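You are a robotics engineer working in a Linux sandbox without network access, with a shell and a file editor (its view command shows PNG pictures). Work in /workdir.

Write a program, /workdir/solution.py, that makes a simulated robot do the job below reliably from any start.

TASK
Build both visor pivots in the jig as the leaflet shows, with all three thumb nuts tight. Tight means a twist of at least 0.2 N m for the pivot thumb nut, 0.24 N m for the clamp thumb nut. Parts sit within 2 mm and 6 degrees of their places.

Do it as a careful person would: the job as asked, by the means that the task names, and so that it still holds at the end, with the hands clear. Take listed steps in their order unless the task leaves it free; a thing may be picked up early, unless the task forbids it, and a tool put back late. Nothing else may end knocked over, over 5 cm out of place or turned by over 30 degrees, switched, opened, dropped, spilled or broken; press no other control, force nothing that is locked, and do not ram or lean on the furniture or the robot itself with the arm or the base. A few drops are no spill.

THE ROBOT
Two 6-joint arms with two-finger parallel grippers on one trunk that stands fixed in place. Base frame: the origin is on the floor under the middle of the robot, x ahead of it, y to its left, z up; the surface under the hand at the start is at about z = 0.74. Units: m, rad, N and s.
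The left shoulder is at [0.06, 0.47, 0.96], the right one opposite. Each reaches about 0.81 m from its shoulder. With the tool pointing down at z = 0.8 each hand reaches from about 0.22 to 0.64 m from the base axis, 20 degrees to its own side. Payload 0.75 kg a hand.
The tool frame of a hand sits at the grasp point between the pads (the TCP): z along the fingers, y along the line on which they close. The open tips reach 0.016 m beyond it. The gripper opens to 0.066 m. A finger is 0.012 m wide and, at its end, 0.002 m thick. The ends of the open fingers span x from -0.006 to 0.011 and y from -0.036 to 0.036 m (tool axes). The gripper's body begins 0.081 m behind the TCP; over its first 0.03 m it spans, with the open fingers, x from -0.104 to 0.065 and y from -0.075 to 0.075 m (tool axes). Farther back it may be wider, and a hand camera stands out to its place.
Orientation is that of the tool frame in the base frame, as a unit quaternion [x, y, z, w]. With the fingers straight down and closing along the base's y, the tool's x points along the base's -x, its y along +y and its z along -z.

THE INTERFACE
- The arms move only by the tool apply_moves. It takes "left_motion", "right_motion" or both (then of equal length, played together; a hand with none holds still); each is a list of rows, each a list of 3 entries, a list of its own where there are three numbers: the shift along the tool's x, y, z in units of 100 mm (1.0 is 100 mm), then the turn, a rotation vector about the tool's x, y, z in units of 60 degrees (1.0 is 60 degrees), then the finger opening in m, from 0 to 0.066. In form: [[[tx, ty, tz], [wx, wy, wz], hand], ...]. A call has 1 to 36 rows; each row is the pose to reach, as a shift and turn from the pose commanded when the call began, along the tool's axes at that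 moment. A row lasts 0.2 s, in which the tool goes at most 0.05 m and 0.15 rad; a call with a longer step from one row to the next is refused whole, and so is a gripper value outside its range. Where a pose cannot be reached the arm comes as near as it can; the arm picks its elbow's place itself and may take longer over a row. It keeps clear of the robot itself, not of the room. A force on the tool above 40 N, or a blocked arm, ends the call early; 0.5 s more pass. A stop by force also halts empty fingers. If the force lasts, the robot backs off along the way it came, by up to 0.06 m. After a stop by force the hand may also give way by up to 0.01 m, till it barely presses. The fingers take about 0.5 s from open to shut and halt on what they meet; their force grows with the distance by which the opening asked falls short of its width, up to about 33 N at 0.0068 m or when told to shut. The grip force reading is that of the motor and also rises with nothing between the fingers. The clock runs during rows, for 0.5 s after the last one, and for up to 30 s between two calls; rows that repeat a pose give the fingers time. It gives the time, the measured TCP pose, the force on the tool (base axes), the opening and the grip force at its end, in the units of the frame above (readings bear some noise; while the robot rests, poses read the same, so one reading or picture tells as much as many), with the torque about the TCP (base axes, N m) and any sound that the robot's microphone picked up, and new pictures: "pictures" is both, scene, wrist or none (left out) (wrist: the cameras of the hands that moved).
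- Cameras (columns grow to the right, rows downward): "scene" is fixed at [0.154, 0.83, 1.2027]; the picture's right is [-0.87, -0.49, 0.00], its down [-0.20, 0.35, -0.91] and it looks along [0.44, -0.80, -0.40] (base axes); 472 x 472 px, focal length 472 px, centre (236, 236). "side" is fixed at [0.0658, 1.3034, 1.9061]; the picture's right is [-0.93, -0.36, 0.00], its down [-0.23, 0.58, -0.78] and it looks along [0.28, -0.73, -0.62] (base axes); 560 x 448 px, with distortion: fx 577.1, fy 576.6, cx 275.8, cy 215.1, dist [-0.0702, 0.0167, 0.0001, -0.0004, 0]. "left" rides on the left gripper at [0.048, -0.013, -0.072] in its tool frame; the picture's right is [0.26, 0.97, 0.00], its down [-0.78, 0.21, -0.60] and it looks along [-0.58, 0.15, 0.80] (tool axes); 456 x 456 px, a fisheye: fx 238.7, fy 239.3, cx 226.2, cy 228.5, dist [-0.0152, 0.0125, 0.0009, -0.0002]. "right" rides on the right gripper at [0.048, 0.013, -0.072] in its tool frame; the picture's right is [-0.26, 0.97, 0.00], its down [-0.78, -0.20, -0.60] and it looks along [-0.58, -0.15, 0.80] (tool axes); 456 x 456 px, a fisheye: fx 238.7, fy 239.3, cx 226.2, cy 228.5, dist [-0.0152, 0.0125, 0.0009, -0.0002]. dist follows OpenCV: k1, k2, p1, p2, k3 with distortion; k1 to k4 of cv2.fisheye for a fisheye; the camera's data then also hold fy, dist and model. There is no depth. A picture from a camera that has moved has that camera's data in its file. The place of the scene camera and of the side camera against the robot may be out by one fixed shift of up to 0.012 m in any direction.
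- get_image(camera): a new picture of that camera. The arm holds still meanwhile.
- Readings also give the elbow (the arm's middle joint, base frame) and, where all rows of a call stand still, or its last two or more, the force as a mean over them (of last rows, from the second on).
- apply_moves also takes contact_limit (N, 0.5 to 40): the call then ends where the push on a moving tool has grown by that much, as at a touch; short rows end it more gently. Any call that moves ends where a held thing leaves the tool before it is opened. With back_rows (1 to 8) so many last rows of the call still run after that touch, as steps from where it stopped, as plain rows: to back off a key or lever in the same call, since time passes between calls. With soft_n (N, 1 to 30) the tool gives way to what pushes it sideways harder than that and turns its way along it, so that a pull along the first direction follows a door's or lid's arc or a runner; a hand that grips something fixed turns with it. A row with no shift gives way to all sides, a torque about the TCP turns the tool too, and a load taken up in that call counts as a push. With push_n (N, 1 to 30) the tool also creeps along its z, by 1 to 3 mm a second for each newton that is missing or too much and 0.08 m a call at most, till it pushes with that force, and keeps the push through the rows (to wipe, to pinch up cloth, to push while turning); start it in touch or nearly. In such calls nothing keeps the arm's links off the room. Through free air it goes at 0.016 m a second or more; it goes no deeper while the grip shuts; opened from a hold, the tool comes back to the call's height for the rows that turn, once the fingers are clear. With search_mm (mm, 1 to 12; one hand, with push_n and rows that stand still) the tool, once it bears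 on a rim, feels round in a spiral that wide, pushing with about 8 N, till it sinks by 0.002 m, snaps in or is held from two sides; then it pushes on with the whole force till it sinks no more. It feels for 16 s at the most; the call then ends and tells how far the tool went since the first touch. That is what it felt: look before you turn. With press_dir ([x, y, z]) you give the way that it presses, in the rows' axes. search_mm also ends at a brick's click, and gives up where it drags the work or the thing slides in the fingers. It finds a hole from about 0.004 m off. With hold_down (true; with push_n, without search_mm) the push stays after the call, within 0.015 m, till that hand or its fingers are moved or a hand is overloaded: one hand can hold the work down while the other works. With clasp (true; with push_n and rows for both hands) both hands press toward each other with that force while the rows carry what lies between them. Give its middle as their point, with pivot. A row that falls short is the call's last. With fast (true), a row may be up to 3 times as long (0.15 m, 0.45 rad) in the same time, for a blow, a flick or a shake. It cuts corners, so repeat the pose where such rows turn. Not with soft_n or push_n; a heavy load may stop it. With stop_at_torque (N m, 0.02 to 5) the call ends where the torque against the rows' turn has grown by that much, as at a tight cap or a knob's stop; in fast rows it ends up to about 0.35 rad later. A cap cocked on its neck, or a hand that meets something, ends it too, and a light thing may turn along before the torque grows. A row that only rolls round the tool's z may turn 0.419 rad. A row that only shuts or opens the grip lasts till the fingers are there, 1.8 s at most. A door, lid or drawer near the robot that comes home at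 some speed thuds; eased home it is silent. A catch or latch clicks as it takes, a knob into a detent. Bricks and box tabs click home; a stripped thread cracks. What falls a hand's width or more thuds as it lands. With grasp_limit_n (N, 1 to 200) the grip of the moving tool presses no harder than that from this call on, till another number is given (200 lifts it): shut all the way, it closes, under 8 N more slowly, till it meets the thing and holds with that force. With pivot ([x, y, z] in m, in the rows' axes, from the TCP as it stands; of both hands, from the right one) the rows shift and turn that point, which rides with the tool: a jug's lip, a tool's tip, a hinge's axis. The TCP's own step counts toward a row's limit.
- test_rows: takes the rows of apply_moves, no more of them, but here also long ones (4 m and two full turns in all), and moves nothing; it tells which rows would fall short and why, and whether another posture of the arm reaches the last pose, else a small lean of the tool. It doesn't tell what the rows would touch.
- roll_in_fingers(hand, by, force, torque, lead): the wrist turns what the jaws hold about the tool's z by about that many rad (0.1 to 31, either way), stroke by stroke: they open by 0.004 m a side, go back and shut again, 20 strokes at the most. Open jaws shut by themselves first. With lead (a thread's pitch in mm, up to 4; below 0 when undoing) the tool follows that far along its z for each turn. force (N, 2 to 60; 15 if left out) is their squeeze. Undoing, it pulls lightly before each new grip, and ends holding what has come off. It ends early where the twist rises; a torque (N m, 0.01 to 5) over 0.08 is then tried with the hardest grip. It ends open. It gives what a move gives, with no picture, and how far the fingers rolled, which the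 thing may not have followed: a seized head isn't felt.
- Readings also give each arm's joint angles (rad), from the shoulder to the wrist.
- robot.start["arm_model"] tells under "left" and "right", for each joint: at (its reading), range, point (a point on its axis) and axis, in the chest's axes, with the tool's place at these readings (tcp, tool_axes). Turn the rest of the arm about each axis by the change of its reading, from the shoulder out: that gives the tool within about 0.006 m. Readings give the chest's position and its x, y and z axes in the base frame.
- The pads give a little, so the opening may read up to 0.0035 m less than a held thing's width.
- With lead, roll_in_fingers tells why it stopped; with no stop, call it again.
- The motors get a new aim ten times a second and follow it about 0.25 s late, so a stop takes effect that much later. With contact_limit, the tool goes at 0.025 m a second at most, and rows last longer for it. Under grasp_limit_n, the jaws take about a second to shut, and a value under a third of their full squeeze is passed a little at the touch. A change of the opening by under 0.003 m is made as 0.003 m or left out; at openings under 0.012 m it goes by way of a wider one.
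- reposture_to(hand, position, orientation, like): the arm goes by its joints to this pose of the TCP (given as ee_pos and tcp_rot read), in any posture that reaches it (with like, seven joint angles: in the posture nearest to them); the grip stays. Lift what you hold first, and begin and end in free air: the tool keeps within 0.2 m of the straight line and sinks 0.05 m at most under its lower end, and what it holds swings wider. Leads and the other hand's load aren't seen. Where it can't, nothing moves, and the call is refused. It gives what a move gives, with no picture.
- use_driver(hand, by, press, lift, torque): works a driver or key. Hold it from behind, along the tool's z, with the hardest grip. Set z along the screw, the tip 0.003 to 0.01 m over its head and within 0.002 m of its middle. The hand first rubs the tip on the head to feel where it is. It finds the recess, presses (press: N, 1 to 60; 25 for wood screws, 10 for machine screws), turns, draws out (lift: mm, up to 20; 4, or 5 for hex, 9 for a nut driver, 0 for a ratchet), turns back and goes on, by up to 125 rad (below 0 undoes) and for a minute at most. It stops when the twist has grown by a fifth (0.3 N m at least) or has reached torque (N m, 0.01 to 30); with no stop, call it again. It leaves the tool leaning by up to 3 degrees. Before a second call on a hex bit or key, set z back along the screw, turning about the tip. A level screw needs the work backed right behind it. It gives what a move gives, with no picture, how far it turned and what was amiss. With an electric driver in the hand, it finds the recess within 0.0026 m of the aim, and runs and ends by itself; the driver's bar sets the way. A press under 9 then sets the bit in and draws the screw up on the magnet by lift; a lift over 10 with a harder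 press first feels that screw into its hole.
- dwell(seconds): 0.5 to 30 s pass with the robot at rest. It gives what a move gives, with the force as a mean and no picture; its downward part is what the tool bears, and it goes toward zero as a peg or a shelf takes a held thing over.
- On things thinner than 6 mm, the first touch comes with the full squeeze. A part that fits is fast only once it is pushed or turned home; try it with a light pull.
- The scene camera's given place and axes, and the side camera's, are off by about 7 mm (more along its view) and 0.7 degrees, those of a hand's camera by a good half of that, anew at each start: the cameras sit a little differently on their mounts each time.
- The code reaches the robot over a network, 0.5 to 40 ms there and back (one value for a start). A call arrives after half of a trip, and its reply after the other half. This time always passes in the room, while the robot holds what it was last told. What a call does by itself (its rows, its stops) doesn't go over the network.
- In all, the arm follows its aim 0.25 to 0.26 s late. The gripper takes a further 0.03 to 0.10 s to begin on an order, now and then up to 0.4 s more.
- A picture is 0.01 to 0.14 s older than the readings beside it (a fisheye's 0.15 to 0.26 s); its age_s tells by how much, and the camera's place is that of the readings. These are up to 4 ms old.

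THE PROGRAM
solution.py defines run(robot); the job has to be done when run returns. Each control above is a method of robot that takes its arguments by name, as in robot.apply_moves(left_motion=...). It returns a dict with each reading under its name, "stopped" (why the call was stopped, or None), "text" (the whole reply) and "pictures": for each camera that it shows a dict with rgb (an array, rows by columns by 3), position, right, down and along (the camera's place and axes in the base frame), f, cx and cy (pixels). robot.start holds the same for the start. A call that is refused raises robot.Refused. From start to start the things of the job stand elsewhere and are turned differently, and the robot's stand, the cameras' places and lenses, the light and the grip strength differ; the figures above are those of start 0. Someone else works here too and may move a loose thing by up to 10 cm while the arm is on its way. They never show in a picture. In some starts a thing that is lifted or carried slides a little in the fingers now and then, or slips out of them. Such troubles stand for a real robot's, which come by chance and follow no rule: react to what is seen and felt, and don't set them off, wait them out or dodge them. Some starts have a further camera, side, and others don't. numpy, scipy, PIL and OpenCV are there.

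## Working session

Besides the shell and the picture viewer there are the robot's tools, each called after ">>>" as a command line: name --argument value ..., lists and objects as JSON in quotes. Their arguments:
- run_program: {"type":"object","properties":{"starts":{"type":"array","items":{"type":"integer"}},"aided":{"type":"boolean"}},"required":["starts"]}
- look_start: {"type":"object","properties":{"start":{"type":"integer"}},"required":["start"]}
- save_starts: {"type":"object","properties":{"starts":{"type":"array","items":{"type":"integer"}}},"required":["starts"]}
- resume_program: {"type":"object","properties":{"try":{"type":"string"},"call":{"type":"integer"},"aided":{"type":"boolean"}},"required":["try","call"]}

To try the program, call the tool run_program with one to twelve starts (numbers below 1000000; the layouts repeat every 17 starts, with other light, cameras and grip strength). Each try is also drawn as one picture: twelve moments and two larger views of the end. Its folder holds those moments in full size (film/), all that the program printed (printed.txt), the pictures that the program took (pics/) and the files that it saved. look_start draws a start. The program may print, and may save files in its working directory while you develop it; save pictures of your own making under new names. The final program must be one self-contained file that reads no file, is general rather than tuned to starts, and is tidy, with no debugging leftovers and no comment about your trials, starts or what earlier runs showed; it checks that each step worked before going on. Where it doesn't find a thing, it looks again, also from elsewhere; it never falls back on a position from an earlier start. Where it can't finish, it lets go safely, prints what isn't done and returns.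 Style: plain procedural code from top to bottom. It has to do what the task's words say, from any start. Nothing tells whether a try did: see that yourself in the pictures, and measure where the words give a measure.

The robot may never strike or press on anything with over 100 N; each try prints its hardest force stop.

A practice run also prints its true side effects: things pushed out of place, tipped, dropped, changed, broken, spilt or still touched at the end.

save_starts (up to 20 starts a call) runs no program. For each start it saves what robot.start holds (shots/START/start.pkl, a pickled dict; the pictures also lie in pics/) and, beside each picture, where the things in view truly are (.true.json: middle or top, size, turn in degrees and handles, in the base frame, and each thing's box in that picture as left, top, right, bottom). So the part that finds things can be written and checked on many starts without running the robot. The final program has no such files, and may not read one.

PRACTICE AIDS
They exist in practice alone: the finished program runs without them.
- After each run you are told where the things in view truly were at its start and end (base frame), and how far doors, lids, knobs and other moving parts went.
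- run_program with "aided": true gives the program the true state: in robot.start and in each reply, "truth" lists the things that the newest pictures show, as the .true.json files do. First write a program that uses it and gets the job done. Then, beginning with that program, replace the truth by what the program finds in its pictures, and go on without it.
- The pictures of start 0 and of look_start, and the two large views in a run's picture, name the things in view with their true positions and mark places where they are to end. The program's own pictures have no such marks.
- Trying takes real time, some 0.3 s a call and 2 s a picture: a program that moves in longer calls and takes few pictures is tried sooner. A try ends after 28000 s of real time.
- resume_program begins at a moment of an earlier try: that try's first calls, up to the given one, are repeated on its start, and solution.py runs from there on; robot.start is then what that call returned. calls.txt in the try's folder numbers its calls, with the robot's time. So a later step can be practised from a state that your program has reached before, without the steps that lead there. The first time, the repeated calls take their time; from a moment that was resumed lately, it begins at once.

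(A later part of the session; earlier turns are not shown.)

```bash
cd /workdir; cat src/f_grip.py src/dev.py
```

```text
# ---------------------------------------------------------------- planning grips and resting places

# For each part: where along it the pads take it, how high over its foot the fingertips end, its width there.
GRIPS = dict(plate=(13.5, 3.0, 53.3), clamp=(0, 5.5, 31.5), pawl=(-2, 3.5, 11.8), buffer=(0, 3.2, 12.5),
             catch=(13.5, 3.5, 12.0), wheel=(0, 3.3, 36.5), cover=(4, 2.8, 54.2), nut=(0, 3.5, 25.0))
CELL = 2.5
CORNER = np.array([150, -750])
TAKEN = 99


def use(hand):
    """Gets the other arm out of this hand's way."""
    park(HANDS[hand == 'left'])


def standing(skip=None):
    """All that stands on the table, as (kind, pose)."""
    jig = state['things']['jig']
    return [('board', state['things'][hand]) for hand in HANDS] + [('jig', jig)] * (skip != 'jig') \
        + [(kind, jig @ T) for kind, T in state['built'] if skip != 'jig'] \
        + [(part['kind'], part['pose']) for part in state['loose'] if part is not skip]


def hand_points(opening):
    """Points on the fingers and on the gripper's body."""
    blade = FINGER[0].reshape(2, 2, 2, 3)
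    blade = np.array([blade[0] + (blade[1] - blade[0]) * k for k in (0, 0.07, 0.2, 0.4, 0.7, 1)])
    points = np.concatenate([(blade[:, 0] + (blade[:, 1] - blade[:, 0]) * k).reshape(-1, 3) for k in (0, 0.5, 1)])
    points = points + [0, opening / 2, 0]
    return np.r_[points, points * [1, -1, 1], [(x, y, -81) for x in (-104, 0, 65) for y in (-75, 0, 75)]]


def room(T, opening, things):
    """How near the hand comes to the table or to these things."""
    points = apply(T, hand_points(opening))
    gaps = [points[:, 2].min() - TABLE]
    for kind, U in things:
        if norm(U[:2, 3] - T[:2, 3]) < 2 * SHAPES[kind]['size'] + 120:
            bodies = SHAPES[kind]['solids'] if is_over('jig', U[:3, 3]) else [SHAPES[kind]['hull']]
            gaps += [-depth_in(planes, apply(inv(U), points)).max() for planes in bodies]
    return min(gaps)


def grip_on(kind, spin, pitch=0.0, roll=0.0, x=None):
    """The tool's pose in the part's frame, with the part in the middle of the pads."""
    return flat(GRIPS[kind][0] if x is None else x, 0, GRIPS[kind][1] + 2.5, spin) @ DOWN @ turn(y=pitch) \
        @ turn(x=roll) @ shift(-4, 0, 2.5 - TIP)


def spins(kind):
    return np.radians(np.arange(0, 360, 15 if SHAPES[kind].get('round') else 180))


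def reachable(hand, T, limit=REACH - 10):
    """Whether the hand gets to a pose and to the place above it, with some turn of the wrist to spare."""
    if max(stretch(hand, T), stretch(hand, T @ shift(z=-30))) > limit:
        return False
    q = posture(hand, T)
    return q is not None and abs(q[5]) < HIGHEST[5] - 0.2


def free_opening(T, width, things):
    """The opening with which the hand best gets down to a grip, and the room that it then has."""
    openings = [min(OPEN, width + extra) for extra in (14, 10, 7)]
    return max(((o, min(2.5, room(T, o, things), (o - width) / 2 - 2.5)) for o in openings), key=lambda c: c[1])


def floor_plan(skip):
    """The height of the free surfaces over the table, and TAKEN elsewhere."""
    plan = np.zeros((260, 600), np.uint8)
    for kind, T in standing(skip):
        outline = cv2.convexHull(cells_of(apply(T, SHAPES[kind]['corners']))[:, ::-1].astype(np.int32))
        cv2.fillConvexPoly(plan, outline, 8 if kind == 'board' else TAKEN)
    return plan


def cells_of(points):
    return np.round((points[..., :2] - CORNER) / CELL).astype(int).clip(0, (259, 599))


def footprint(kind, margin):
    """Points that cover a part's outline, widened by a margin."""
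    low, high = SHAPES[kind]['corners'].min(0) - margin, SHAPES[kind]['corners'].max(0) + margin
    xs, ys = (np.linspace(a, b, int((b - a) / 7) + 2) for a, b in zip(low[:2], high[:2]))
    points = np.array([(x, y, 0) for x in xs for y in ys])
    return points[norm(points) < high[0] + 1] if SHAPES[kind].get('round') else points


def resting_places(part, takers):
    """Poses in which a part would lie flat and free where one of these hands reaches it from straight above."""
    kind, plan, front = part['kind'], floor_plan(part), state['front']
    sides = [state['things'][hand][1, 3] for hand in HANDS]
    grid = np.array([(x, y, 0) for x in np.arange(front + 30, front + 290, 8.0)
                     for y in np.arange(sides[1] - 100, sides[0] + 100, 8.0)])
    far = np.min([norm((grid - arms[hand]['shoulder'])[:, :2]) for hand in takers], 0)
    grid, places = grid[(far < REACH - 24) & (far > 290)], []
    for margin in (24, 15):
        for yaw in np.radians(np.arange(0, 360, 15)):
            U = turn(z=yaw) @ shift(-GRIPS[kind][0])
            points = grid[:, None] + apply(U, footprint(kind, margin))
            heights = plan[tuple(np.moveaxis(cells_of(points), -1, 0))]
            good = (np.ptp(heights, axis=1) == 0) & (heights[:, 0] < TAKEN) & (points[..., 0].min(1) > front)
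            cost = norm(grid[:, :2] - middle_of(part)[:2]) + 300 * (margin < 20)
            places += [(cost[k], shift(*grid[k, :2], TABLE + heights[k, 0].item()) @ U) for k in np.flatnonzero(good)]
    return np.array([T for _, T in sorted(places, key=lambda pair: pair[0])]).reshape(-1, 4, 4)


def rough_grips(part):
    """All ways to take a part as it lies, the plainest first: (tool in the part's frame, width)."""
    kind, found = part['kind'], []
    x, _, width = GRIPS[kind]
    places = [(spin, x, width, 0) for spin in spins(kind)]
    if kind in ('pawl', 'catch'):
        middle, length = SHAPES[kind]['middle'][0], np.ptp(SHAPES[kind]['corners'][:, 0])
        places += [(spin, middle + d, width, 0.1) for spin in spins(kind) for d in (-5, 5)]
        places += [(spin + np.pi / 2, middle, length, 0.5) for spin in spins(kind)]
    if kind in ('plate', 'cover'):
        places += [(spin, other, width, 0.2) for spin in spins(kind) for other in (-8, 26, 42)]
    for spin, x, width, cost in places:
        for pitch in np.radians(np.arange(-135, 225, 7.5)):
            for roll in [0] + [k * 3 / width for k in (-1, 1)]:
                G = grip_on(kind, spin, pitch, roll, x)
                lean = tilt_of(part['pose'] @ G @ DOWN)
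                if lean < 0.9:
                    found.append((cost + lean + tilt_of(G @ DOWN) + abs(roll) * width / 8, G, width))
    return [(G, width) for _, G, width in sorted(found, key=lambda c: c[0])]


def plan_move(part, takers):
    """A way to take a part and lay it down flat for one of the takers: (hand, grip, opening, tool at the end)."""
    things, grips = standing(part), rough_grips(part)
    nearest = sorted(HANDS, key=lambda h: norm(middle_of(part) - arms[h]['shoulder']))
    for goals in (resting_places(part, takers), resting_places(part, nearest[:1])):
        for needed in (2.0, 0.7):
            for hand in nearest:
                for G, width in grips:
                    if stretch(hand, part['pose'] @ G) > REACH - 10:
                        continue
                    opening, gap = free_opening(part['pose'] @ G, width, things)
                    if gap < needed:
                        G = G @ shift(z=-1.5)
                        opening, gap = free_opening(part['pose'] @ G, width, things)
                    if gap < needed or not reachable(hand, part['pose'] @ G):
                        continue
                    end = way_down(hand, goals @ righted(part['kind'], G), opening, things)
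                    if end is not None:
                        return hand, G, opening, end
    return None


def way_down(hand, ends, opening, things):
    """An early one of these poses of the tool that the hand reaches with room to let go, or None."""
    far = norm((ends @ [0, 0, -WRIST, 1])[:, :3] - arms[hand]['shoulder'])
    ends = ends[(far < REACH - 20) & (far > 300)][:200:5]
    return next((T for T in ends if reachable(hand, T) and room(T, opening, things) > 1), None)


def righted(kind, G):
    """The tool's pose to a resting place when it sets a part down as upright as the hand's lean allows."""
    lean, pad = tilt_of(G @ DOWN), apply(G, [4, 0, TIP - 2.5])
    axis = unit(np.cross(G[:3, 2], [0, 0, -1]))
    U = shift(*pad) @ turn(*axis * max(0, lean - 0.8)) @ shift(*-pad)
    tips = apply(U @ G, hand_points(15))[:, 2].min()
    return shift(z=max(1 - lowest(kind, U), 2.2 - tips)) @ U @ G


def plan_drag(part, hand):
    """A way to draw a part toward the shoulder with shut fingers behind it: (poses of the tool, shift), or None."""
    middle, things, found = middle_of(part), standing(part), []
    points, inward = apply(part['pose'], SHAPES[part['kind']]['edges'][:, :3]), arms[hand]['shoulder'] - middle
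    for slant, height in product(np.arange(-1, 1.1, 0.2), (2.5, 10.5)):
        U = flat(*middle[:2], TABLE + height, np.arctan2(inward[1], inward[0]) + slant)
        along, aside, up = apply(inv(U), points).T
        path = [within_reach(hand, U @ flat(along[abs(aside) < 12].min() + x, 0, TIP, np.pi) @ DOWN, REACH - 14)
                for x in range(-22, 51, 12)]
        if up[abs(aside) < 12].max() > 3 and all(reachable(hand, T, REACH) and room(T, 0, things) > 1 for T in path):
            rub = max(depth_in(SHAPES[kind]['hull'], apply(inv(T), points + U[:3, 0] * d)).max()
                      for kind, T in things for d in (20, 40, 60))
            found.append((max(rub, 0) + 3 * abs(slant) + height / 2, path, 57 * U[:3, 0]))
    return min(found, key=lambda c: c[0])[1:] if found else None


# ---------------------------------------------------------------- taking and laying down

def settle_at(hand, goal, tolerance=1.2, **options):
    """Moves to a pose, and again while it has come to rest off it."""
    move(hand, goal, pace=14, rest=1, **options)
    gap = pose_gap(goal, tool(hand))
    note('   arrive', gap * [1, 1, 1, 1e3, 1e3, 1e3])  #D
    for _ in range(3):
        if abs(pose_gap(goal, tool(hand))[:3]).max() > tolerance:
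            move(hand, goal, rest=1, **options)
            note('   again ', pose_gap(goal, tool(hand)) * [1, 1, 1, 1e3, 1e3, 1e3])  #D


def in_hand(hand, view, slack=1.0):
    """Fits the held part to a view of the fingers. Tells whether it is still there."""
    hold, view = arms[hand]['holds'], dict(prepare(view), q=None)
    kind, expected = hold['kind'], hold['pose']
    spread = np.array([2, 1, 0.5, 0.01, 0.03, 0.02]) * slack
    if SHAPES[kind].get('round'):
        expected = expected @ turn(z=-yaw_of(DOWN @ expected))
        spread[5] = 0.001
    starts = [expected, slide(kind, [expected], view, 12)[0][1]]
    result = max((fit(kind, T, [view], spread, prior=expected) for T in starts), key=lambda r: r['score'])
    note('   in hand', kind, unstep(inv(expected) @ result['pose']) * [1, 1, 1, 1e3, 1e3, 1e3],  #D
         round(result['score'], 2), round(result['seen'], 2), 'gap %.1f' % gap_of(hand))  #D
    hold['pose'] = result['pose']
    return result['score'] > 0.35


def take(hand, part, G, opening):
    """Picks a part up with the grip G. Tells whether the hand has it."""
    kind = part['kind']
    use(hand)
    arms[hand]['opening'] = opening
    travel(hand, part['pose'] @ G @ shift(z=-30))
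    renew_command(hand)
    view = take_view(hand)
    start = slide(kind, [part['pose']], view, 16)[0][1]
    result = fit(kind, start, [view], [4, 4, 0.1, 0.002, 0.002, 0.001 if SHAPES[kind].get('round') else 0.05])
    keep('hover', view, kind=kind, pose=result['pose'])  #D
    note('take', hand, kind, unstep(inv(part['pose']) @ result['pose']) * [1, 1, 1, 1e3, 1e3, 1e3],  #D
         round(result['score'], 2))  #D
    if result['score'] < 0.4:
        return False
    part['pose'] = result['pose']
    settle_at(hand, part['pose'] @ G)
    set_fingers(hand, 0, pictures='wrist', grasp_limit_n=200)
    held = inv(tool(hand)) @ part['pose']
    held[1, 3] -= apply(held, [apply(G, [4, 0, TIP - 2.5])[0], 0, 5])[1]
    view = take_view(hand)
    arms[hand]['holds'] = dict(kind=kind, pose=held, gap=gap_of(hand))
    state['loose'] = [other for other in state['loose'] if other is not part]
    gripped = gap_of(hand) > 4 and in_hand(hand, view)
    keep('closed', view, kind=kind, held=arms[hand]['holds']['pose'])  #D
    if gripped:
        draw_back(hand)
    else:
        let_go(hand, opening)
    return gripped


def let_go(hand, opening):
    """Opens the fingers and draws them back from what they held."""
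    if arms[hand]['holds']:
        release(hand)
    set_fingers(hand, min(OPEN, opening))
    draw_back(hand)


def put_down(hand, end, opening):
    travel(hand, end @ shift(z=-30))
    move(hand, end, pace=14, rest=1)
    let_go(hand, opening)


def draw_near(part):
    """Draws a part toward the nearer shoulder."""
    hand = min(HANDS, key=lambda h: norm(middle_of(part) - arms[h]['shoulder']))
    plan = plan_drag(part, hand)
    if plan is None:
        raise Trouble('there is no way to take the %s' % part['kind'])
    path, d = plan
    note('drag', hand, part['kind'], show(path[0] @ DOWN), d)  #D
    use(hand)
    set_fingers(hand, 0, grasp_limit_n=200)
    travel(hand, path[0] @ shift(z=-30))
    settle_at(hand, path[0])
    move(hand, *path[1:], pace=8, rest=1)
    note('   dragged', pose_gap(path[-1], tool(hand))[:3])  #D
    move(hand, shift(*d[:2] / -8, 3) @ tool(hand))
    draw_back(hand)
    part['pose'] = shift(*d) @ part['pose']


def lay_aside(part, takers):
    """Lays a part down flat and free, if it can be where one of the takers reaches it. With no grip, draws it nearer."""
    plan = plan_move(part, takers)
    if plan is None:
        return draw_near(part)
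    hand, G, opening, end = plan
    note('lay aside', hand, part['kind'], 'grip', show(G @ DOWN), 'to', show(end @ DOWN))  #D
    if take(hand, part, G, opening):
        put_down(hand, end, opening)


def free_hand(hand):
    """After a mishap: lays down what the hand holds, or lets go where it is, and lifts it clear."""
    hold = arms[hand]['holds']
    if hold:
        draw_back(hand)
        part, opening = dict(kind=hold['kind'], pose=tool(hand) @ hold['pose']), min(OPEN, hold['gap'] + 10)
        end = way_down(hand, resting_places(part, [hand]) @ righted(hold['kind'], inv(hold['pose'])), opening, standing())
        if end is None:
            raise Trouble('there is no room to lay down the %s' % hold['kind'])
        put_down(hand, end, opening)
    elif tool(hand)[2, 3] < CLEAR - 40:
        let_go(hand, gap_of(hand) + 9)


import pickle, time, traceback
LOG = []; TRUTH = {}; MOVES = []; SNAPS = {}
DBG = open('dbg.txt', 'w')
np.set_printoptions(suppress=True, precision=1, linewidth=220)
def note(*a):
    print('[%d %.0fs]' % (state.get('calls', 0), state['reply']['time']), *a, file=DBG, flush=True)
_call = call
def call(control, **arguments):
    state['calls'] = state.get('calls', 0) + 1
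    r = _call(control, **arguments)
    extra = [l for l in r['text'].split('\n') if not l.startswith(('left_', 'right_', 'time', 'chest', 'left joints', 'right joints', 'stops so far'))]
    if extra or r['stopped']: note('  >', control, extra)
    for t in r.get('truth') or []: pass
    return r
def keep(tag, view, **more):
    v = {k: view[k] for k in ('hand', 'q', 'gap', 'lens')}
    v['png'] = cv2.imencode('.png', view['rgb'])[1]
    LOG.append(dict(tag=tag, view=v, call=state['calls'], truth=state['reply'].get('truth'), **more))
_run = run
def run(robot):
    try:
        _run(robot)
    except Exception:
        traceback.print_exc(file=DBG); traceback.print_exc(limit=-2)
    s = dict(robot.start); s['pictures'] = {k: v for k, v in s['pictures'].items() if k in HANDS}
    pickle.dump(dict(start=s, log=LOG, moves=MOVES, snaps=SNAPS, arms=arms, state={k: v for k, v in state.items() if k not in ('robot', 'reply', 'views')}), open('log.pkl', 'wb'))
    DBG.flush()
NAMES={'back plate':'plate','ratchet wheel':'wheel','pawl':'pawl','buffer':'buffer','release catch':'catch','pivot cover':'cover','pivot thumb nut':'nut','clamp thumb nut':'clamp'}
OFF=dict(plate=8,cover=18,pawl=-13.3,catch=20)
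def show(T): return np.r_[T[:3,3],np.degrees(yaw_of(T)),np.degrees(tilt_of(T))]
def true_pose(t): return flat(t['centre'][0]*1e3,t['centre'][1]*1e3,t['foot_top_z'][0]*1e3,np.radians(t['yaw']))@shift(-OFF.get(NAMES.get(t['name']),0))
def true_parts():
    J=[true_pose(t) for t in TRUTH.values() if t['name']=='pivot jig'][0];d=state['things']['jig'][:3,3]-J[:3,3];out=[]
    for t in list(TRUTH.values())[::-1]:
        if t['name'] in NAMES and not any(p['kind']==NAMES[t['name']] and norm(p['pose'][:3,3]-true_pose(t)[:3,3])<110 for p in out):
            out.append(dict(kind=NAMES[t['name']],pose=shift(*d)@true_pose(t),flat=True))
    return out
def report(kind,side):
    L=state['reply'].get('truth') or [];J=[t for t in L if t['name']=='pivot jig']
    if not J: return
    J=true_pose(J[0])
    if abs(wrap(yaw_of(J)-yaw_of(state['things']['jig'])))>1.5: J=J@turn(z=np.pi)
    c=[(unstep(inv(J@place_of(kind,side))@true_pose(t))*[1,1,1,57.3,57.3,57.3],t['tilt']) for t in L if NAMES.get(t['name'])==kind]
    if c: note('TRUE',kind,side,*min(c,key=lambda d:norm(d[0][:3])))
def snap(label):
    SNAPS[state['calls']] = pickle.dumps((arms, {k: v for k, v in state.items() if k not in ('robot', 'reply', 'views')})); note('=====', label)
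```

```bash
cd /workdir; sed -n 1,290p src/g_work.py
```

```text
# ---------------------------------------------------------------- the jig and what goes on it

# For each part: its place on the back plate (plate and clamp nut: on the jig), the direction from which the pads
# close on it there (None: any), and the pins that it meets on its way down, each as the part's height over its
# place when it meets the pin, the place of the hole along the part, and how freely the arm may shake then.
PLACES = dict(plate=((54, 0, DECK), 0, [(6.0, 0, 1)]),
              clamp=((0, 0, 27), None, [(15.5, 0, 1)]),
              pawl=((47, 16, 8, -0.03), 0, [(8.0, 0, 1)]),
              buffer=((32, 2, 8), np.pi / 2, [(8.0, 0, 1)]),
              catch=((30, -16, 8), 0, [(8.0, 10, 1)]),
              wheel=((0, 0, 8), 0, [(29.0, 0, 1), (9.5, 0, 0.8)]),
              cover=((0, 0, 18), 0, [(19.0, 0, 1), (6.0, 56, 0.5)]),
              nut=((0, 0, 26), None, [(11.0, 0, 1)]))
TWISTS = dict(clamp=0.24, nut=0.2)       # N m, at least
STEPS = [(kind, side) for kind, sides in zip(PLACES, [(0, 1), (0,)] + [(1, 0), (0, 1)] * 3) for side in sides]


def place_of(kind, side):
    """A part's pose on the jig."""
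    under = np.eye(4) if kind in ('plate', 'clamp') else shift(*PLACES['plate'][0])
    return turn(z=side * np.pi) @ under @ flat(*PLACES[kind][0])


def fitting_point(kind, side):
    return apply(place_of(kind, side), [GRIPS[kind][0], 0, 0])


def fitters(kind, side):
    """The hands that reach a part's place from straight above."""
    point = apply(state['things']['jig'], fitting_point(kind, side))
    return [hand for hand in HANDS if norm((point - arms[hand]['shoulder'])[:2]) < REACH - 17]


def see_work(view, radius=14):
    """Fits the jig, with what is built on it, to a view; the back plate under the hand counts most.
    Tells whether it was there."""
    hold, jig = arms[view['hand']]['holds'], state['things']['jig']
    others = [(hold['kind'], view_tool(view) @ hold['pose'])] if hold else []
    under = (inv(jig) @ view_tool(view))[0, 3]
    SHAPES['work'] = joined([('jig', np.eye(4), 0.3 if len(state['built']) > 1 else 1)] + [
        (kind, T, 1 if kind == 'plate' and T[0, 3] * under > -1000 else 0.3) for kind, T in state['built']])
    jig, spread = flat(*jig[:2, 3], TABLE, yaw_of(jig)), [5, 5, 1, 0.005, 0.005, 0.05]
    starts = [jig @ turn(z=a) for a in np.arange(-(radius // 10), radius // 10 + 1) * 0.02]
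    start = slide('work', starts, view, radius, others, blur=1 + radius / 20)[0][1]
    result = max((fit('work', start @ shift(*d), [view], spread, others, start, reaches=(3, 2))
                  for d in ((0, 0), (2.5, 0), (-2.5, 0), (0, 2), (0, -2))), key=lambda r: r['score'])
    result = fit('work', result['pose'], [view], spread, others, start, reaches=(2, 1.5, 1.5))
    note('   work', unstep(inv(state['things']['jig']) @ result['pose']) * [1, 1, 1, 1e3, 1e3, 1e3],  #D
         round(result['score'], 2), round(result['seen'], 2))  #D
    if result['score'] > 0.35:
        state['things']['jig'] = result['pose']
    return result['score'] > 0.35


def overview(hand, x, y, lean):
    arms[hand]['opening'] = OPEN
    return look_from(hand, within_reach(hand, shift(x, y, 915) @ turn(y=-lean) @ DOWN))


def find_jig(views):
    """Finds the jig again in views from high up, wherever it has been pushed, and then from close by."""
    before = state['things']['jig']
    yaws = yaw_of(before) + np.radians(np.arange(-87, 88, 3))
    for jig in (best_place('jig', fixture_map(views), yaws, -0.7, before[:2, 3], 160), before):
        state['things']['jig'], middle = jig, apply(jig, [0, 0, DECK])
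        hand = views[-1]['hand']
        view = look_from(hand, viewpoint(hand, middle, 110, 0, 0))
        keep('drawn', view)  #D
        note('jig at', show(jig))  #D
        if see_work(view, 30):
            return
    raise Trouble('the jig is not to be found')


# ---------------------------------------------------------------- bringing the jig within reach

# The jig's moves are planned on a grid of stands, each a place on the table (x + iy) and a yaw.
STAND_STEP = np.array([6.0, 6.0, 0.3])
STAND_GRID = (57, 81, 9)
OWN_STAND = (46, 40, 4)
PUSHED_AT, SWINGS_ABOUT = 105.0, -70.0       # along the jig


def as_complex(points):
    return points[..., 0] + 1j * points[..., 1]


def look_up(image, places):
    return image[tuple(cells_of(np.c_[places.real, places.imag]).T)]


def cost_of_stands(at, yaw, spare):
    """How awkward the work would be with the jig standing so; endless where some place on it is out of reach."""
    points = at + np.exp(1j * yaw) * as_complex(np.array([[fitting_point(*job)] for job in STEPS]))
    left, right = (abs(points - as_complex(arms[hand]['shoulder'])) + spare for hand in HANDS)
    from_right = np.array([(side != (np.sin(yaw) < 0)) | (kind == 'clamp') for kind, side in STEPS])
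    passed_over = (np.where(from_right, right, left) > REACH - 15).sum(0)
    inside = at.real - 130 * abs(np.cos(yaw)) - 50 * abs(np.sin(yaw)) - state['front'] - spare
    return np.where((np.minimum(left, right).max(0) < REACH - 19) & (inside > -10),
                    25 * passed_over + 4 * (4 - inside).clip(0), np.inf)


def tolls_of(at, yaw, own):
    """What it costs to pass through each stand: little over the bare table, much where loose parts lie."""
    plan, covered = floor_plan('jig'), np.zeros((2, len(at)))
    plan[:cells_of(np.array([state['front'] - 15, 0]))[0]] = 8
    for angle in np.unique(yaw):
        outline = apply(turn(z=angle), np.c_[box(-133, 133, -53, 53), np.zeros(4)])[:, 1::-1] / CELL + 60
        under = cv2.fillConvexPoly(np.zeros((121, 121), np.float32), np.round(outline).astype(np.int32), 1)
        for row, height in zip(covered, (8, TAKEN)):
            row[yaw == angle] = look_up(cv2.filter2D(np.float32(plan == height), -1, under), at[yaw == angle])
    barred, parts = covered
    return np.where(barred < barred[own] + 0.5, 180 * (parts > 0.5) + 6 * (barred > 0.5), np.inf)


def moves_from(at, yaw, own):
    """Each pull and push: what it is from the jig's own stand, and for all stands where it leads and what it costs.
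    An arm is strong enough for these only near the line to its shoulder."""
    def index(places, yaws):
        steps = np.c_[places.real - at[0].real, places.imag - at[0].imag, yaws - yaw[0]] / STAND_STEP
        return np.ravel_multi_index(tuple(steps.round().astype(int).T), STAND_GRID, 'clip').astype(np.int32)

    toll, crowded = tolls_of(at, yaw, own), cv2.dilate(floor_plan('jig'), np.ones((15, 15))) > 0
    for hand, way, slant in product(HANDS, (1, -1), (0, 0.24, -0.24)):
        line = as_complex(arms[hand]['shoulder']) - at
        along, cost = way * line / abs(line) * np.exp(1j * slant), 90.0
        for length in range(6, 181, 6):
            to, far = index(at + along * length, yaw), np.maximum(abs(line), abs(line - along * length))
            cost = cost + toll[to] + 3.5 - way + 5 * abs(slant) + np.where(far < REACH + 105, far > REACH + 40, np.inf)
            if length == 18 or length > 18 and length % 12 == 0:
                d = along[own] * length
                yield (pull_jig, hand, np.array([d.real, d.imag, 0])), to, np.float32(cost)
    for hand, end, sense in product(HANDS, (1, -1), (1, -1)):
        pivot, lever = at + SWINGS_ABOUT * end * np.exp(1j * yaw), end * (PUSHED_AT - SWINGS_ABOUT - 65j * sense)
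        cost = np.where(look_up(crowded, pivot + lever * np.exp(1j * yaw)), np.inf, 150)
        for angle in sense * STAND_STEP[2] * np.arange(4):
            heading = np.exp(1j * (yaw + angle))
            to = index(pivot - SWINGS_ABOUT * end * heading, yaw + angle)
            line = pivot + lever * heading - as_complex(arms[hand]['shoulder'])
            across, beyond = abs(np.cos(np.angle(line / heading))), (abs(line) - REACH + 14).clip(0)
            cost = cost + np.where((across < 0.8) & (beyond < 100), 15 * across + beyond / 5 + 4 * toll[to], np.inf)
            if angle:
                yield (push_jig, hand, end, angle), to, np.float32(cost)


def next_move():
    """The first move on the cheapest way to a good stand, as an action and its arguments; None if the jig has one."""
    jig, own = state['things']['jig'], np.ravel_multi_index(OWN_STAND, STAND_GRID)
    steps = (np.indices(STAND_GRID).reshape(3, -1).T - OWN_STAND) * STAND_STEP
    at, yaw = as_complex(jig[:2, 3] + steps[:, :2]), yaw_of(jig) + steps[:, 2]
    moves, value = list(moves_from(at, yaw, own)), np.float32(cost_of_stands(at, yaw, 10 * steps.any(1)))
    stay = value[own]
    for _ in range(5):
        for _, to, cost in moves:
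            value = np.minimum(value, cost + value[to])
    note('plan', value[own], stay, show(jig), 'front', state['front'])  #D
    if value[own] == np.inf:
        raise Trouble('there is no room to bring the jig within reach')
    return min(moves, key=lambda m: m[2][own] + value[m[1][own]])[0] if value[own] < stay else None


def swung(end, angle):
    """The jig's pose when a push from the side at one end (1 or -1) has swung it by this angle."""
    return state['things']['jig'] @ shift(SWINGS_ABOUT * end) @ turn(z=angle) @ shift(-SWINGS_ABOUT * end)


def push_path(hand, end, angle):
    """The poses with which shut fingers come up to the jig's side, swing it and leave it."""
    toward = np.sign(end * angle)
    for way, face in ((1, 11), (-1, 5)):
        touch = flat(PUSHED_AT * end, -toward * (50 + face), 7 + TIP, -way * toward * np.pi / 2) @ DOWN
        stages = [(0, 12)] + [(k, 0) for k in np.linspace(0, 1.05, 7)] + [(1.05, 14)]
        path = [within_reach(hand, swung(end, angle * k) @ touch @ shift(-way * back), REACH - 14) for k, back in stages]
        if all(reachable(hand, T, REACH) for T in path):
            return path
    raise Trouble('the %s hand cannot swing the jig' % hand)


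def look_at_jig(hand, goal):
    view = look_from(hand, goal)
    keep('stud', view)  #D
    if not see_work(view, 25):
        raise Trouble('the jig is not where it was')


def push_jig(hand, end, angle):
    """Swings the jig by pushing one end of it aside."""
    use(hand)
    arms[hand]['opening'] = OPEN
    look_at_jig(hand, raised(hand, push_path(hand, end, angle)[0], TABLE + 80))
    set_fingers(hand, 0, grasp_limit_n=200)
    path = push_path(hand, end, angle)
    note('push', hand, end, angle, show(path[0] @ DOWN), show(path[-2] @ DOWN))  #D
    settle_at(hand, path[0], 2.5)
    move(hand, *path[1:-1], pace=8, rest=1)
    note('   pushed', pose_gap(path[-2], tool(hand))[:3], np.array(state['reply'][hand + '_ft_force']))  #D
    move(hand, shift(*(path[-1] - path[-2])[:2, 3], 4) @ tool(hand))
    draw_back(hand)
    state['things']['jig'] = swung(end, angle)


def pull_jig(hand, d):
    """Takes the jig by its middle stud, or the nut on it, with one pad behind it, and slides it by d."""
    use(hand)
    stud = apply(state['things']['jig'], [0, 0, 32])
    out = unit((stud - arms[hand]['shoulder']) * [1, 1, 0])
    line = d * np.sign(d @ out)
    for lean in np.arange(0, 1.0, 0.04):
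        G = turn(z=np.arctan2(line[1], line[0])) @ turn(y=-lean) @ turn(z=np.pi / 2) @ DOWN @ shift(-4, 0, 5 - TIP)
        if all(reachable(hand, shift(*stud + d * k) @ G, REACH - 12) for k in (0, 1)):
            break
    arms[hand]['opening'] = opening = 28 + 20 * (len(state['built']) > 2)
    look_at_jig(hand, shift(*stud) @ G @ shift(z=-45))
    stud = apply(state['things']['jig'], [0, 0, 30 + 5 * lean + (5 + 8 * lean) * bool(state['built'])])
    note('pull', hand, stud, d, lean)  #D
    settle_at(hand, shift(*stud) @ G, 2.5)
    set_fingers(hand, 0, grasp_limit_n=200)
    start, give = tool(hand), 4 * unit(d) + 25 * (unit(d) - out * (unit(d) @ out)) + [0, 0, 7]
    for _ in range(3):
        if gap_of(hand) < 3 or move(hand, shift(*give) @ tool(hand), shift(*d + give) @ start, pace=8, rest=1):
            break
    bear(hand, [tool(hand)], None)
    note('   pulled', (tool(hand) - start)[:3, 3], gap_of(hand))  #D
    state['things']['jig'] = shift(*(tool(hand) - start)[:2, 3]) @ state['things']['jig']
    let_go(hand, opening)


def place_jig():
    """Pulls and swings the jig till the hands reach all places on it from straight above."""
    for _ in range(9):
        best = next_move()
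        if best is None:
            return
        action, hand, *arguments = best
        action(hand, *arguments)
        x, y = state['things']['jig'][:2, 3]
        find_jig([overview(hand, x - 30 - 40 * k, y + 50 * k, 0) for k in (-1, 1)])
    if not all(fitters(*job) for job in STEPS):
        raise Trouble('the jig does not come within reach')


# ---------------------------------------------------------------- fitting parts

def plan_fitting(part, side):
    """A grip with which a hand can both take a part and fit it: (hand, grip, opening, pose on the jig), or None."""
    kind, things, found = part['kind'], standing(part), []
    closing = PLACES[kind][1]
    for hand in fitters(kind, side) if part['flat'] else ():
        for spin in spins(kind):
            G = grip_on(kind, spin)
            opening, gap = free_opening(part['pose'] @ G, GRIPS[kind][2], things)
            if gap < 2 or not reachable(hand, part['pose'] @ G):
                continue
            ways = spins(kind)[::3] if closing is None else [closing, closing + np.pi]
            for way in ways if SHAPES[kind].get('round') else [spin]:
                end = state['things']['jig'] @ place_of(kind, side) @ grip_on(kind, way)
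                if reachable(hand, end, REACH - 6):
                    cost = sum(abs(posture(hand, T)[5]) for T in (part['pose'] @ G, end)) - gap * 4
                    found.append((cost, hand, G, opening, way))
    return min(found, key=lambda c: c[0])[1:] if found else None


def aim(hand, kind, side, way, offset):
    """The tool's pose that holds the part at this offset from its place."""
    held = arms[hand]['holds']['pose']
    goal = state['things']['jig'] @ place_of(kind, side) @ offset
    if SHAPES[kind].get('round'):
        goal = goal @ turn(z=way - yaw_of(inv(held) @ DOWN))
    return goal @ inv(held)


def error_of(hand, kind, side):
    """The held part's pose to its place."""
    return inv(state['things']['jig'] @ place_of(kind, side)) @ tool(hand) @ arms[hand]['holds']['pose']


def see_both(hand):
    """Finds the held part and the work in a picture."""
    view, hold = take_view(hand), arms[hand]['holds']
    found = in_hand(hand, view, 2), see_work(view)
    keep('over', view, kind=hold['kind'], held=hold['pose'], jig=state['things']['jig'], built=list(state['built']))  #D
    if not all(found):
        raise Trouble('the %s is not where it should be' % ('jig' if found[0] else hold['kind']))
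    if tilt_of(DOWN @ hold['pose']) > 0.25:
        raise Trouble('the %s has tipped in the fingers' % hold['kind'])


def find_pin(hand, kind, side, way, level, hole, vigour):
```

```bash
cd /workdir; sed -n 290,580p src/g_work.py
```

```text
def find_pin(hand, kind, side, way, level, hole, vigour):
    """Sets the held part down on a pin, each time where the hole is then most likely to meet it, till it sinks.
    A hole far along the part is met by swinging the part about the pin that it is on already."""
    def miss():
        return apply(error_of(hand, kind, side), [hole, 0, 0]) - [hole, 0, level]

    line, swings = np.arange(-3, 3.01, 0.2), hole > 30
    spots = np.stack(np.meshgrid(line * (not swings), line), -1)
    along_tool = spots @ (inv(state['things']['jig'] @ place_of(kind, side)) @ tool(hand))[:2, :2]
    chance = np.exp(-norm(along_tool / [1.2, 0.65]) ** 2) + 0.04 * np.exp(-norm(spots / 2.5) ** 2)
    arms[hand]['landings'] = 1
    for _ in range(13):
        x, y = spots.reshape(-1, 2)[cv2.GaussianBlur(chance, (0, 0), 2.5).argmax()]
        goal = aim(hand, kind, side, way, flat(0, 0, level, y / hole) if swings else shift(x, y, level))
        poise(hand, goal, 3, vigour, 1.5 if level > 25 else 0.6, apply(arms[hand]['holds']['pose'], [hole, 0, 0]))
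        sink(hand, max(2, miss()[2] + 4))
        note('     sunk', miss(), 'Fz', state['reply'][hand + '_ft_force'][2])  #D
        if miss()[2] > -3 and (miss()[2] < -1 or state['reply'][hand + '_ft_force'][2] < 4.7):
            sink(hand, 3)
        see_both(hand)
        note('   peck', level, np.array([x, y]), miss(), unstep(error_of(hand, kind, side))[3:] * 1e3,  #D
             'F', np.array(state['reply'][hand + '_ft_force']), arms[hand]['landing'] * 1e3)  #D
        if miss()[2] < -2.2:
            return
        chance *= 1 - 0.85 * np.exp(-(norm(spots - miss()[:2] * [not swings, 1]) / 0.8) ** 4)
    raise Trouble('the %s does not go onto its pin' % kind)


def fit_part(hand, kind, side, way):
    """Carries the held part to its place and pushes it home, or as far as its thread. Gives its height then."""
    pins = PLACES[kind][2]
    travel(hand, aim(hand, kind, side, way, shift(z=pins[0][0] + 11)))
    renew_command(hand)
    see_both(hand)
    note('   hover', unstep(error_of(hand, kind, side)) * [1, 1, 1, 1e3, 1e3, 1e3])  #D
    for k, pin in enumerate(pins):
        if k:
            press_down(hand, error_of(hand, kind, side)[2, 3] - pin[0] - 4, 0)
        find_pin(hand, kind, side, way, *pin)
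    press_down(hand, error_of(hand, kind, side)[2, 3] - 5 * (kind in TWISTS), 3)
    note('   home', unstep(error_of(hand, kind, side)) * [1, 1, 1, 1e3, 1e3, 1e3],  #D
         'F', np.array(state['reply'][hand + '_ft_force']))  #D
    bear(hand, [tool(hand)], None)
    height, arms[hand]['holds'] = error_of(hand, kind, side)[2, 3], None
    return height


def on_its_pin(kind, side, view, height=0.0):
    """Fits a part that should sit this high over its place. Gives its pose to the place, or None."""
    jig = state['things']['jig']
    place, others = jig @ place_of(kind, side), [(other, jig @ T) for other, T in state['built']]
    spread = [0.4, 0.4, 3, 0.02, 0.02, 0.001 if SHAPES[kind].get('round') else 0.1]
    starts = [place @ flat(0, 0, height + z, yaw) for z in (0, 2.5, -2 if height else 6)
              for yaw in ((0, 0.1, -0.1, 0.2, 0.33) if kind == 'pawl' else (0,))]
    others = [other for other in others if norm(other[1][:3, 3] - place[:3, 3]) > 1]
    result = max((fit(kind, T, [view], spread, others) for T in starts), key=lambda r: r['score'])
    keep('placed', view, kind=kind, pose=result['pose'], jig=jig, built=list(state['built']))  #D
    note('   placed', kind, unstep(inv(place) @ result['pose']) * [1, 1, 1, 1e3, 1e3, 1e3], round(result['score'], 2))  #D
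    return inv(place) @ result['pose'] if result['score'] > (0.55 if kind in ('pawl', 'buffer') else 0.44) else None


def tighten(hand, twist):
    """Turns a nut on with the hardest grip till the wrist's give shows this twist. Gives the most that it showed."""
    arm, most = arms[hand], 0.0
    renew_command(hand)
    set_fingers(hand, 0, grasp_limit_n=200)
    gap = gap_of(hand)
    for k in range(16):
        angle = arm['sense'] * command_of(hand)[5] + 0.05
        if roll(hand, angle)['stopped'] or gap_of(hand) < gap - 1.5:
            break
        felt = WRIST_STIFFNESS * (angle - arm['sense'] * read_joints(hand)[5])
        note('     twist', round(angle, 2), round(felt, 2), state['reply'][hand + '_torque'][2], round(gap_of(hand), 1))  #D
        most = max(most, felt)
        if most >= twist or k > 3 and most < 0.15:
            break
    return most


def screw_down(hand, kind, side, height):
    """Runs a nut down its stud with a light grip, stroke by stroke, and then tightens it.
    The wrist's friction is part of the twist that it shows, so that has to pass the twist that is asked."""
    def over_stud(z):
        point = apply(state['things']['jig'] @ place_of(kind, side), [0, 0, z + GRIPS[kind][1] + TIP])
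        return flat(*point, yaw_of(tool(hand) @ DOWN)) @ DOWN

    heights, twists, snug, unseen = [], [], False, 0
    for _ in range(24):
        arms[hand]['opening'], arms[hand]['landings'] = GRIPS[kind][2] + 18, 2
        play(hand, [command_of(hand), lifted(hand, command_of(hand), 4)])
        roll(hand, -2.7)
        poise(hand, over_stud(height) @ shift(-3.5), 0, tolerance=1.3)
        view = take_view(hand)
        seen = on_its_pin(kind, side, view, height) if see_work(view) else None
        unseen = unseen + 1 if seen is None else 0
        if unseen > 2:
            raise Trouble('the %s is not on its stud' % kind)
        height = max(0, height - 0.8 if seen is None else seen[2, 3])
        heights.append(height)
        note('    stroke', round(height, 1), apply(inv(tool(hand)), over_stud(height)[:3, 3]), snug)  #D
        report(kind, side)  #D
        if snug:
            twists.append(tighten(hand, TWISTS[kind] + 0.18))
            if max(twists) >= TWISTS[kind] + (0.18 if sum(twist > 0.15 for twist in twists) < 3 else 0.12):
                return
            snug = twists[-1] > 0.15
        else:
            set_fingers(hand, 0, rest=0, grasp_limit_n=16)
            stalled = len(heights) < 2 or 2.5 < height > heights[-2] - 0.3
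            bear(hand, [over_stud(height - 1)], 0 if stalled else None)
            stopped = roll(hand, 2.7, stop_at_torque=0.1 if height < 2.5 else 0.2)['stopped']
            note('     rolled', apply(inv(tool(hand)), over_stud(height)[:3, 3]), round(gap_of(hand), 1))  #D
            snug = stopped and height < 2.5 or max(heights[-2:]) < 1
        bear(hand, [tool(hand)], None)
    raise Trouble('the %s does not come tight' % kind)


def finish(hand, kind, side, height):
    """Lets go of a fitted part, or first screws it down, and looks whether it sits in its place."""
    if kind in TWISTS:
        screw_down(hand, kind, side, height)
        bear(hand, [tool(hand)], None)
    let_go(hand, GRIPS[kind][2] + 9)
    arms[hand]['opening'] = OPEN
    view = look_from(hand, raised(hand, shift(*tool(hand)[:2, 0] * -10) @ tool(hand), tool(hand)[2, 3] + 5))
    state['built'].append((kind, place_of(kind, side)))
    seen = on_its_pin(kind, side, view) if see_work(view) else None
    report(kind, side)  #D
    if seen is None or seen[2, 3] > 2.5:
        state['built'].pop()
        raise Trouble('the %s does not sit in its place' % kind)
    state['mistaken'] = []


def hover_over(kind, side):
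    """Finds the work from above a part's place. Gives the hand, its grip on a part there, and the view."""
    place = state['things']['jig'] @ place_of(kind, side)
    grips = [(hand, grip_on(kind, spin)) for hand in HANDS for spin in spins(kind)]
    grips = [(hand, G) for hand, G in grips if reachable(hand, place @ G, REACH - 6)]
    if not grips:
        raise Trouble('no hand reaches the place of the %s' % kind)
    hand, G = min(grips, key=lambda grip: norm(pose_gap(place @ grip[1], tool(grip[0])) * [1, 1, 1, 40, 40, 40]))
    use(hand)
    arms[hand]['opening'] = OPEN
    view = look_from(hand, place @ G @ shift(z=-38))
    if not see_work(view):
        raise Trouble('the jig is not where it was')
    return hand, G, view


def square_pawl(side):
    """A pawl is free to swing on its pin. Looks at it, and squares it between the pads where it has swung."""
    for tries_left in (3, 2, 1, 0):
        hand, G, view = hover_over('pawl', side)
        seen = on_its_pin('pawl', side, view)
        report('pawl', side)  #D
        if seen is not None and -0.05 < yaw_of(seen) < 0.04 + 0.05 * (tries_left < 2):
            return
        if tries_left:
            set_fingers(hand, 22, rest=0)
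            settle_at(hand, state['things']['jig'] @ place_of('pawl', side) @ G)
            set_fingers(hand, 0, grasp_limit_n=200)
            bear(hand, [tool(hand)], None)
            let_go(hand, 22)
    raise Trouble('the pawl does not lie square on its pin')


def found_in_place(kind, side):
    """After a mishap: looks whether the part sits on its pin all the same. Gives the hand and its height, or None."""
    hand, _, view = hover_over(kind, side)
    seen = on_its_pin(kind, side, view, 4 * (kind in TWISTS))
    if seen is None or abs(seen[2, 3]) > (9.5 if kind in TWISTS else 2.5):
        return None
    middle = apply(state['things']['jig'] @ place_of(kind, side), SHAPES[kind]['middle'])
    state['loose'] = [part for part in state['loose'] if part['kind'] != kind or norm(middle_of(part) - middle) > 30]
    return hand, seen[2, 3]


# ---------------------------------------------------------------- the job

def survey():
    """Views of the whole table, half of them by each hand."""
    views = []
    for hand, edge, inward in (('left', 560, -1), ('right', -460, 1)):
        use(hand)
        for x, lean, ys in ((300, 0, (0, 200, 400)), (425, 0, (480, 300, 100)), (545, 0.35, (0, 200, 400))):
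            views += [overview(hand, x, edge + inward * y, lean) for y in ys]
    for view in views:  #D
        keep('survey', view)  #D
    return views


def jig_views(hand, jig):
    """Views of the jig with the hand turned and leant in many ways."""
    use(hand)
    centre, views = apply(jig, [0, 0, DECK]), []
    out = centre - arms[hand]['shoulder']
    for spin, lean, tip, distance in ((0, 0, 0, 130), (-1.2, 0.5, 0.3, 100), (-2.4, 0.3, -0.3, 140),
                                      (0, 0.7, 0, 80), (1.2, 0.5, -0.35, 100), (2.4, 0.3, 0.3, 140)):
        for more in np.arange(0, 1, 0.05):
            T = shift(*centre) @ turn(z=np.arctan2(out[1], out[0])) @ turn(y=-lean - more) @ turn(x=tip) \
                @ turn(z=spin) @ DOWN @ shift(-10, 0, -distance)
            if reachable(hand, T, REACH - 4):
                views.append(look_from(hand, T))
                break
    for view in views:  #D
        keep('jig', view)  #D
    return views


def take_stock():
    """Finds the jig and all loose parts; the first time also the boards, and the errors of the arms."""
    views = survey()
    if 'things' in state:
        find_jig(views)
    else:
        for hand in HANDS:
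            find_mount(hand, [view for view in views if view['hand'] == hand])
        things = find_fixtures(views)
        calibrate(views + jig_views('right', things['jig']) + jig_views('left', things['jig']), things)
        state['things'] = things
    state['loose'] = find_parts(views)


def fetch(kind, side):
    """Gets a part into a hand that can fit it, first moving it to a better spot if need be."""
    place, other = (apply(state['things']['jig'], fitting_point(kind, k)) for k in (side, 1 - side))
    parts = [part for part in state['loose'] if part['kind'] == kind]
    if not parts:
        raise Trouble('no %s is to be seen' % kind)
    part = min(parts, key=lambda p: (other - place)[1] * middle_of(p)[1] - 1e6 * is_over('jig', middle_of(p)))
    for _ in range(6):
        examine(part)
        plan = plan_fitting(part, side)
        if plan is None:
            lay_aside(part, fitters(kind, side))
        elif take(plan[0], part, *plan[1:3]):
            return plan[0], plan[3]
        if not any(other is part for other in state['loose']):
            part = state['loose'][-1]
    raise Trouble('the %s cannot be taken' % kind)


def do_step(kind, side, after_mishap):
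    if not state['built'] or not all(fitters(*job) for job in STEPS):
        place_jig()
    fitted = found_in_place(kind, side) if after_mishap else None
    if fitted is None:
        for part in [part for part in state['loose'] if part['kind'] == kind and is_over('jig', middle_of(part))]:
            examine(part)
            lay_aside(part, fitters(kind, side))
        if kind in ('buffer', 'wheel', 'cover'):
            square_pawl(side)
        hand, way = fetch(kind, side)
        fitted = hand, fit_part(hand, kind, side, way)
    finish(fitted[0], kind, side, fitted[1])


def run(robot):
    state.update(robot=robot, reply=robot.start, built=[], loose=[], mistaken=[])
    for hand in HANDS:
        set_up_arm(hand, robot.start)
    mishaps, unsure = [], True
    while len(state['built']) < len(STEPS) and mishaps.count(len(state['built'])) < 4 and len(mishaps) < 10:
        try:
            if unsure:
                for hand in HANDS:
                    free_hand(hand)
                take_stock()
            unsure = False
            snap(STEPS[len(state['built'])])  #D
            do_step(*STEPS[len(state['built'])], len(state['built']) in mishaps)
        except (Trouble, robot.Refused) as trouble:
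            print('Mishap:', trouble)
            note('MISHAP', trouble)  #D
            mishaps.append(len(state['built']))
            unsure = True
    for hand in HANDS:
        for action in (free_hand, park):
            try:
                action(hand)
            except (Trouble, robot.Refused) as trouble:
                print('Mishap:', trouble)
    left_over = ['%s %d' % (kind, side + 1) for kind, side in STEPS[len(state['built']):]]
    print('Not done: ' + ', '.join(left_over) if left_over else 'Both pivots are built and all three nuts are tight.')
```

```bash
cd /workdir; cat w/dbg.py; ls runs/018_start44; python w/dbg.py 018_start44 245 275 'found|next|again|arrive|risen|poise|sunk' | cut -c1-330
```

```text
import sys,re
r=sys.argv[1];a=int(sys.argv[2]) if len(sys.argv)>2 else 0;b=int(sys.argv[3]) if len(sys.argv)>3 else 99999
skip=sys.argv[4] if len(sys.argv)>4 else 'found|next|again|arrive|risen'
pend='';last=0
for l in open('/workdir/runs/%s/dbg.txt'%r):
    m=re.match(r'\[(\d+) (\d+)s\] *(.*)',l)
    if not m: 
        if a<=last<=b: print(l.rstrip()[:150])
        continue
    c=last=int(m[1]);t=re.sub(r'\s+',' ',m[3]).replace('[ ','[').replace(' ]',']').replace('-0. ','0 ').replace('. ',' ').replace('.]',']')
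    if not a<=c<=b or re.match(skip,t): continue
    if t.startswith(('in hand','work')) and 'full' not in skip:
        v=[float(x) for x in re.search(r'\[(.*?)\]',t)[1].split()];rest=t.split(']')[1].split()
        big=max(map(abs,v[:3]))>1.0 or max(map(abs,v[3:]))>25 or float(rest[0])<0.55
        pend+=' {%s%s %s}'%(t[0],'['+' '.join('%g'%x for x in v[:3])+' | '+' '.join('%.0f'%x for x in v[3:])+']' if big else '',rest[0][1:]);continue
    if t.startswith('peck'):
        p=re.findall(r'\[(.*?)\]',t);t='p%s aim[%s] miss[%s] tilt[%s] Fz%s'%(t.split()[1],p[0],p[1],' '.join('%.0f'%float(x) for x in p[2].split()[:2]),p[3].split()[2])
    if t.startswith('> '): t=t[:110]
    print(('%d %ss '%(c,m[2]) if t.startswith(('=','MIS','exam','lay','pull')) else '%d '%c)+t+pend);pend=''
calls.txt
dbg.txt
film
film.png
log.pkl
pics
printed.txt
solution.py
245 twist -2.13 0.39 0.41 30.0
246 twist -2.08 0.46 0.4 30.0
250 placed clamp [-0.1 0.3 0.5 -7.7 -3.4 0] 0.73 {w .75}
250 TRUE clamp 0 [0 0 0 0 0 -21] 0
250 510s ===== ('pawl', 1)
252 518s examine pawl [321.2 320.9 746.1 167.5 89.9] [745.8 89.9] False 0.83
252 518s lay aside left pawl grip [-13.3 14.8 2 90 90] to [343.3 289.7 760.4 -90 45.8]
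255 take left pawl [-0.5 -0.1 -0.9 -0.1 0.1 -11.9] 0.86
259 > apply_moves ['stopped in row 12 (left hand): the force on the tool passed its limit at 40 N (the readings ar {i .83}
261 > apply_moves ['stopped in row 6 (left hand): the force on the tool passed its limit at 40 N (the readings are
261 536s MISHAP the left arm is stopped on its way
```

```bash
cd /workdir; python w/dbg.py 018_start44 810 1000 'found|  next|again|arrive|risen|poise|sunk' | cut -c1-400
```

```text
810 > apply_moves ["right hand out of reach, approached as far as the arm can: row 1 (row 1: the arm would meet th
812 > apply_moves ["right hand out of reach, approached as far as the arm can: row 1 (row 1: the arm would meet th
819 1611s examine nut [314.1 -194.6 746.7 -88.6 33.2] [745.2 33.2] False 0.62
819 1611s lay aside right nut grip [0 -2.2 19.7 -90 7.5] to [276 -58.7 760.7 -90 7.5]
821 > apply_moves ["right hand out of reach, approached as far as the arm can: row 4 (row 4: the arm would meet th
823 > apply_moves ["right hand out of reach, approached as far as the arm can: row 5 (row 5: the arm would meet th
823 1621s MISHAP the right arm is stopped on its way
849 jig at [382.5 115 740 172.7 0]
849 next catch 0.27 {w[1.6 -0.8 1 | 0 -0 -2] .68}
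849 next pawl 0.05
849 next clamp 0.15
849 next cover 0.34
849 next buffer 0.0
849 next plate 0.16
849 next wheel 0.54
849 next nut 0.52
849 1673s ===== ('nut', 1)
852 placed nut [0 0 1.5 1.1 -0.9 0] 0.15 {w[1.7 -0.2 -0.9 | 1 -0 -5] .66}
855 1700s examine nut [314.4 -194.6 746.8 -88.9 34] [746.1 34] False 0.65
855 1700s lay aside right nut grip [0 -2.2 19.7 -90 7.5] to [276 -58.7 760.7 -90 7.5]
857 > apply_moves ["right hand out of reach, approached as far as the arm can: row 4 (row 4: the arm would meet th
859 > apply_moves ["right hand out of reach, approached as far as the arm can: row 6 (row 6: the arm would meet th
859 1710s MISHAP the right arm is stopped on its way
885 jig at [382.5 117.5 740 172.3 0]
885 next catch 0.28 {w[1.2 1.6 1.1 | -1 -1 3] .68}
885 next pawl 0.06
885 next clamp 0.14
885 next cover 0.34
885 next buffer 0.0
885 next plate 0.17
885 next wheel 0.52
885 next nut 0.52
885 1760s ===== ('nut', 1)
888 placed nut [0 0.1 7.7 -1.4 1.2 -0] 0.18 {w .65}
891 1786s examine nut [314.3 -194.4 746.3 -62.7 30.9] [745.8 30.9] False 0.63
891 1786s lay aside right nut grip [-0.5 -2 21.2 -105 7.5] to [277.8 -57.5 762.2 -30 7.5]
895 take right nut [-0.3 0.8 -0.6 0 0 0] 0.55
896 > apply_moves ["right hand out of reach, approached as far as the arm can: row 1 (row 1: the arm would meet th
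898 > apply_moves ["right hand out of reach, approached as far as the arm can: row 1 (row 1: the arm would meet th
900 > apply_moves ["right hand out of reach, approached as far as the arm can: row 1 (row 1: the arm would meet th
902 > apply_moves ["right hand out of reach, approached as far as the arm can: row 1 (row 1: the arm would meet th
909 1814s examine nut [313.9 -194.5 746.3 -88.8 30.9] [744.8 30.9] False 0.6
909 1814s lay aside right nut grip [0.6 -2.2 19.7 -75 7.5] to [276.6 -58.6 760.7 -75 7.5]
913 take right nut [-0.8 1 -0.6 0 0 0] 0.55
914 > apply_moves ["right hand out of reach, approached as far as the arm can: row 1 (row 1: the arm would meet th
916 > apply_moves ["right hand out of reach, approached as far as the arm can: row 1 (row 1: the arm would meet th
918 > apply_moves ["right hand out of reach, approached as far as the arm can: row 1 (row 1: the arm would meet th
920 > apply_moves ["right hand out of reach, approached as far as the arm can: row 1 (row 1: the arm would meet th
927 1842s examine nut [314.1 -194.5 746.6 -89.1 32.9] [744.9 32.9] False 0.62
927 1842s lay aside right nut grip [0 -2.2 19.7 -90 7.5] to [276 -58.7 760.7 -90 7.5]
929 > apply_moves ["right hand out of reach, approached as far as the arm can: row 4 (row 4: the arm would meet th
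931 > apply_moves ["right hand out of reach, approached as far as the arm can: row 6 (row 6: the arm would meet th
931 1852s MISHAP the right arm is stopped on its way
957 jig at [382.5 115 740 172.5 0]
957 next catch 0.27 {w[1.7 -0.9 1.2 | -0 -0 -0] .68}
957 next pawl 0.06
957 next clamp 0.14
957 next cover 0.35
957 next buffer 0.0
957 next plate 0.19
957 next wheel 0.54
957 next nut 0.52
957 1904s ===== ('nut', 1)
960 placed nut [0.1 -0.1 3.7 2.5 1.8 0] 0.15 {w .65}
963 1930s examine nut [313.9 -194.8 746.6 -88.4 32.9] [746.1 32.9] False 0.64
963 1930s lay aside right nut grip [0 -2.2 19.7 -90 7.5] to [276 -58.7 760.7 -90 7.5]
965 > apply_moves ["right hand out of reach, approached as far as the arm can: row 3 (row 3: the arm would meet th
967 > apply_moves ["right hand out of reach, approached as far as the arm can: row 6 (row 6: the arm would meet th
967 1940s MISHAP the right arm is stopped on its way
```

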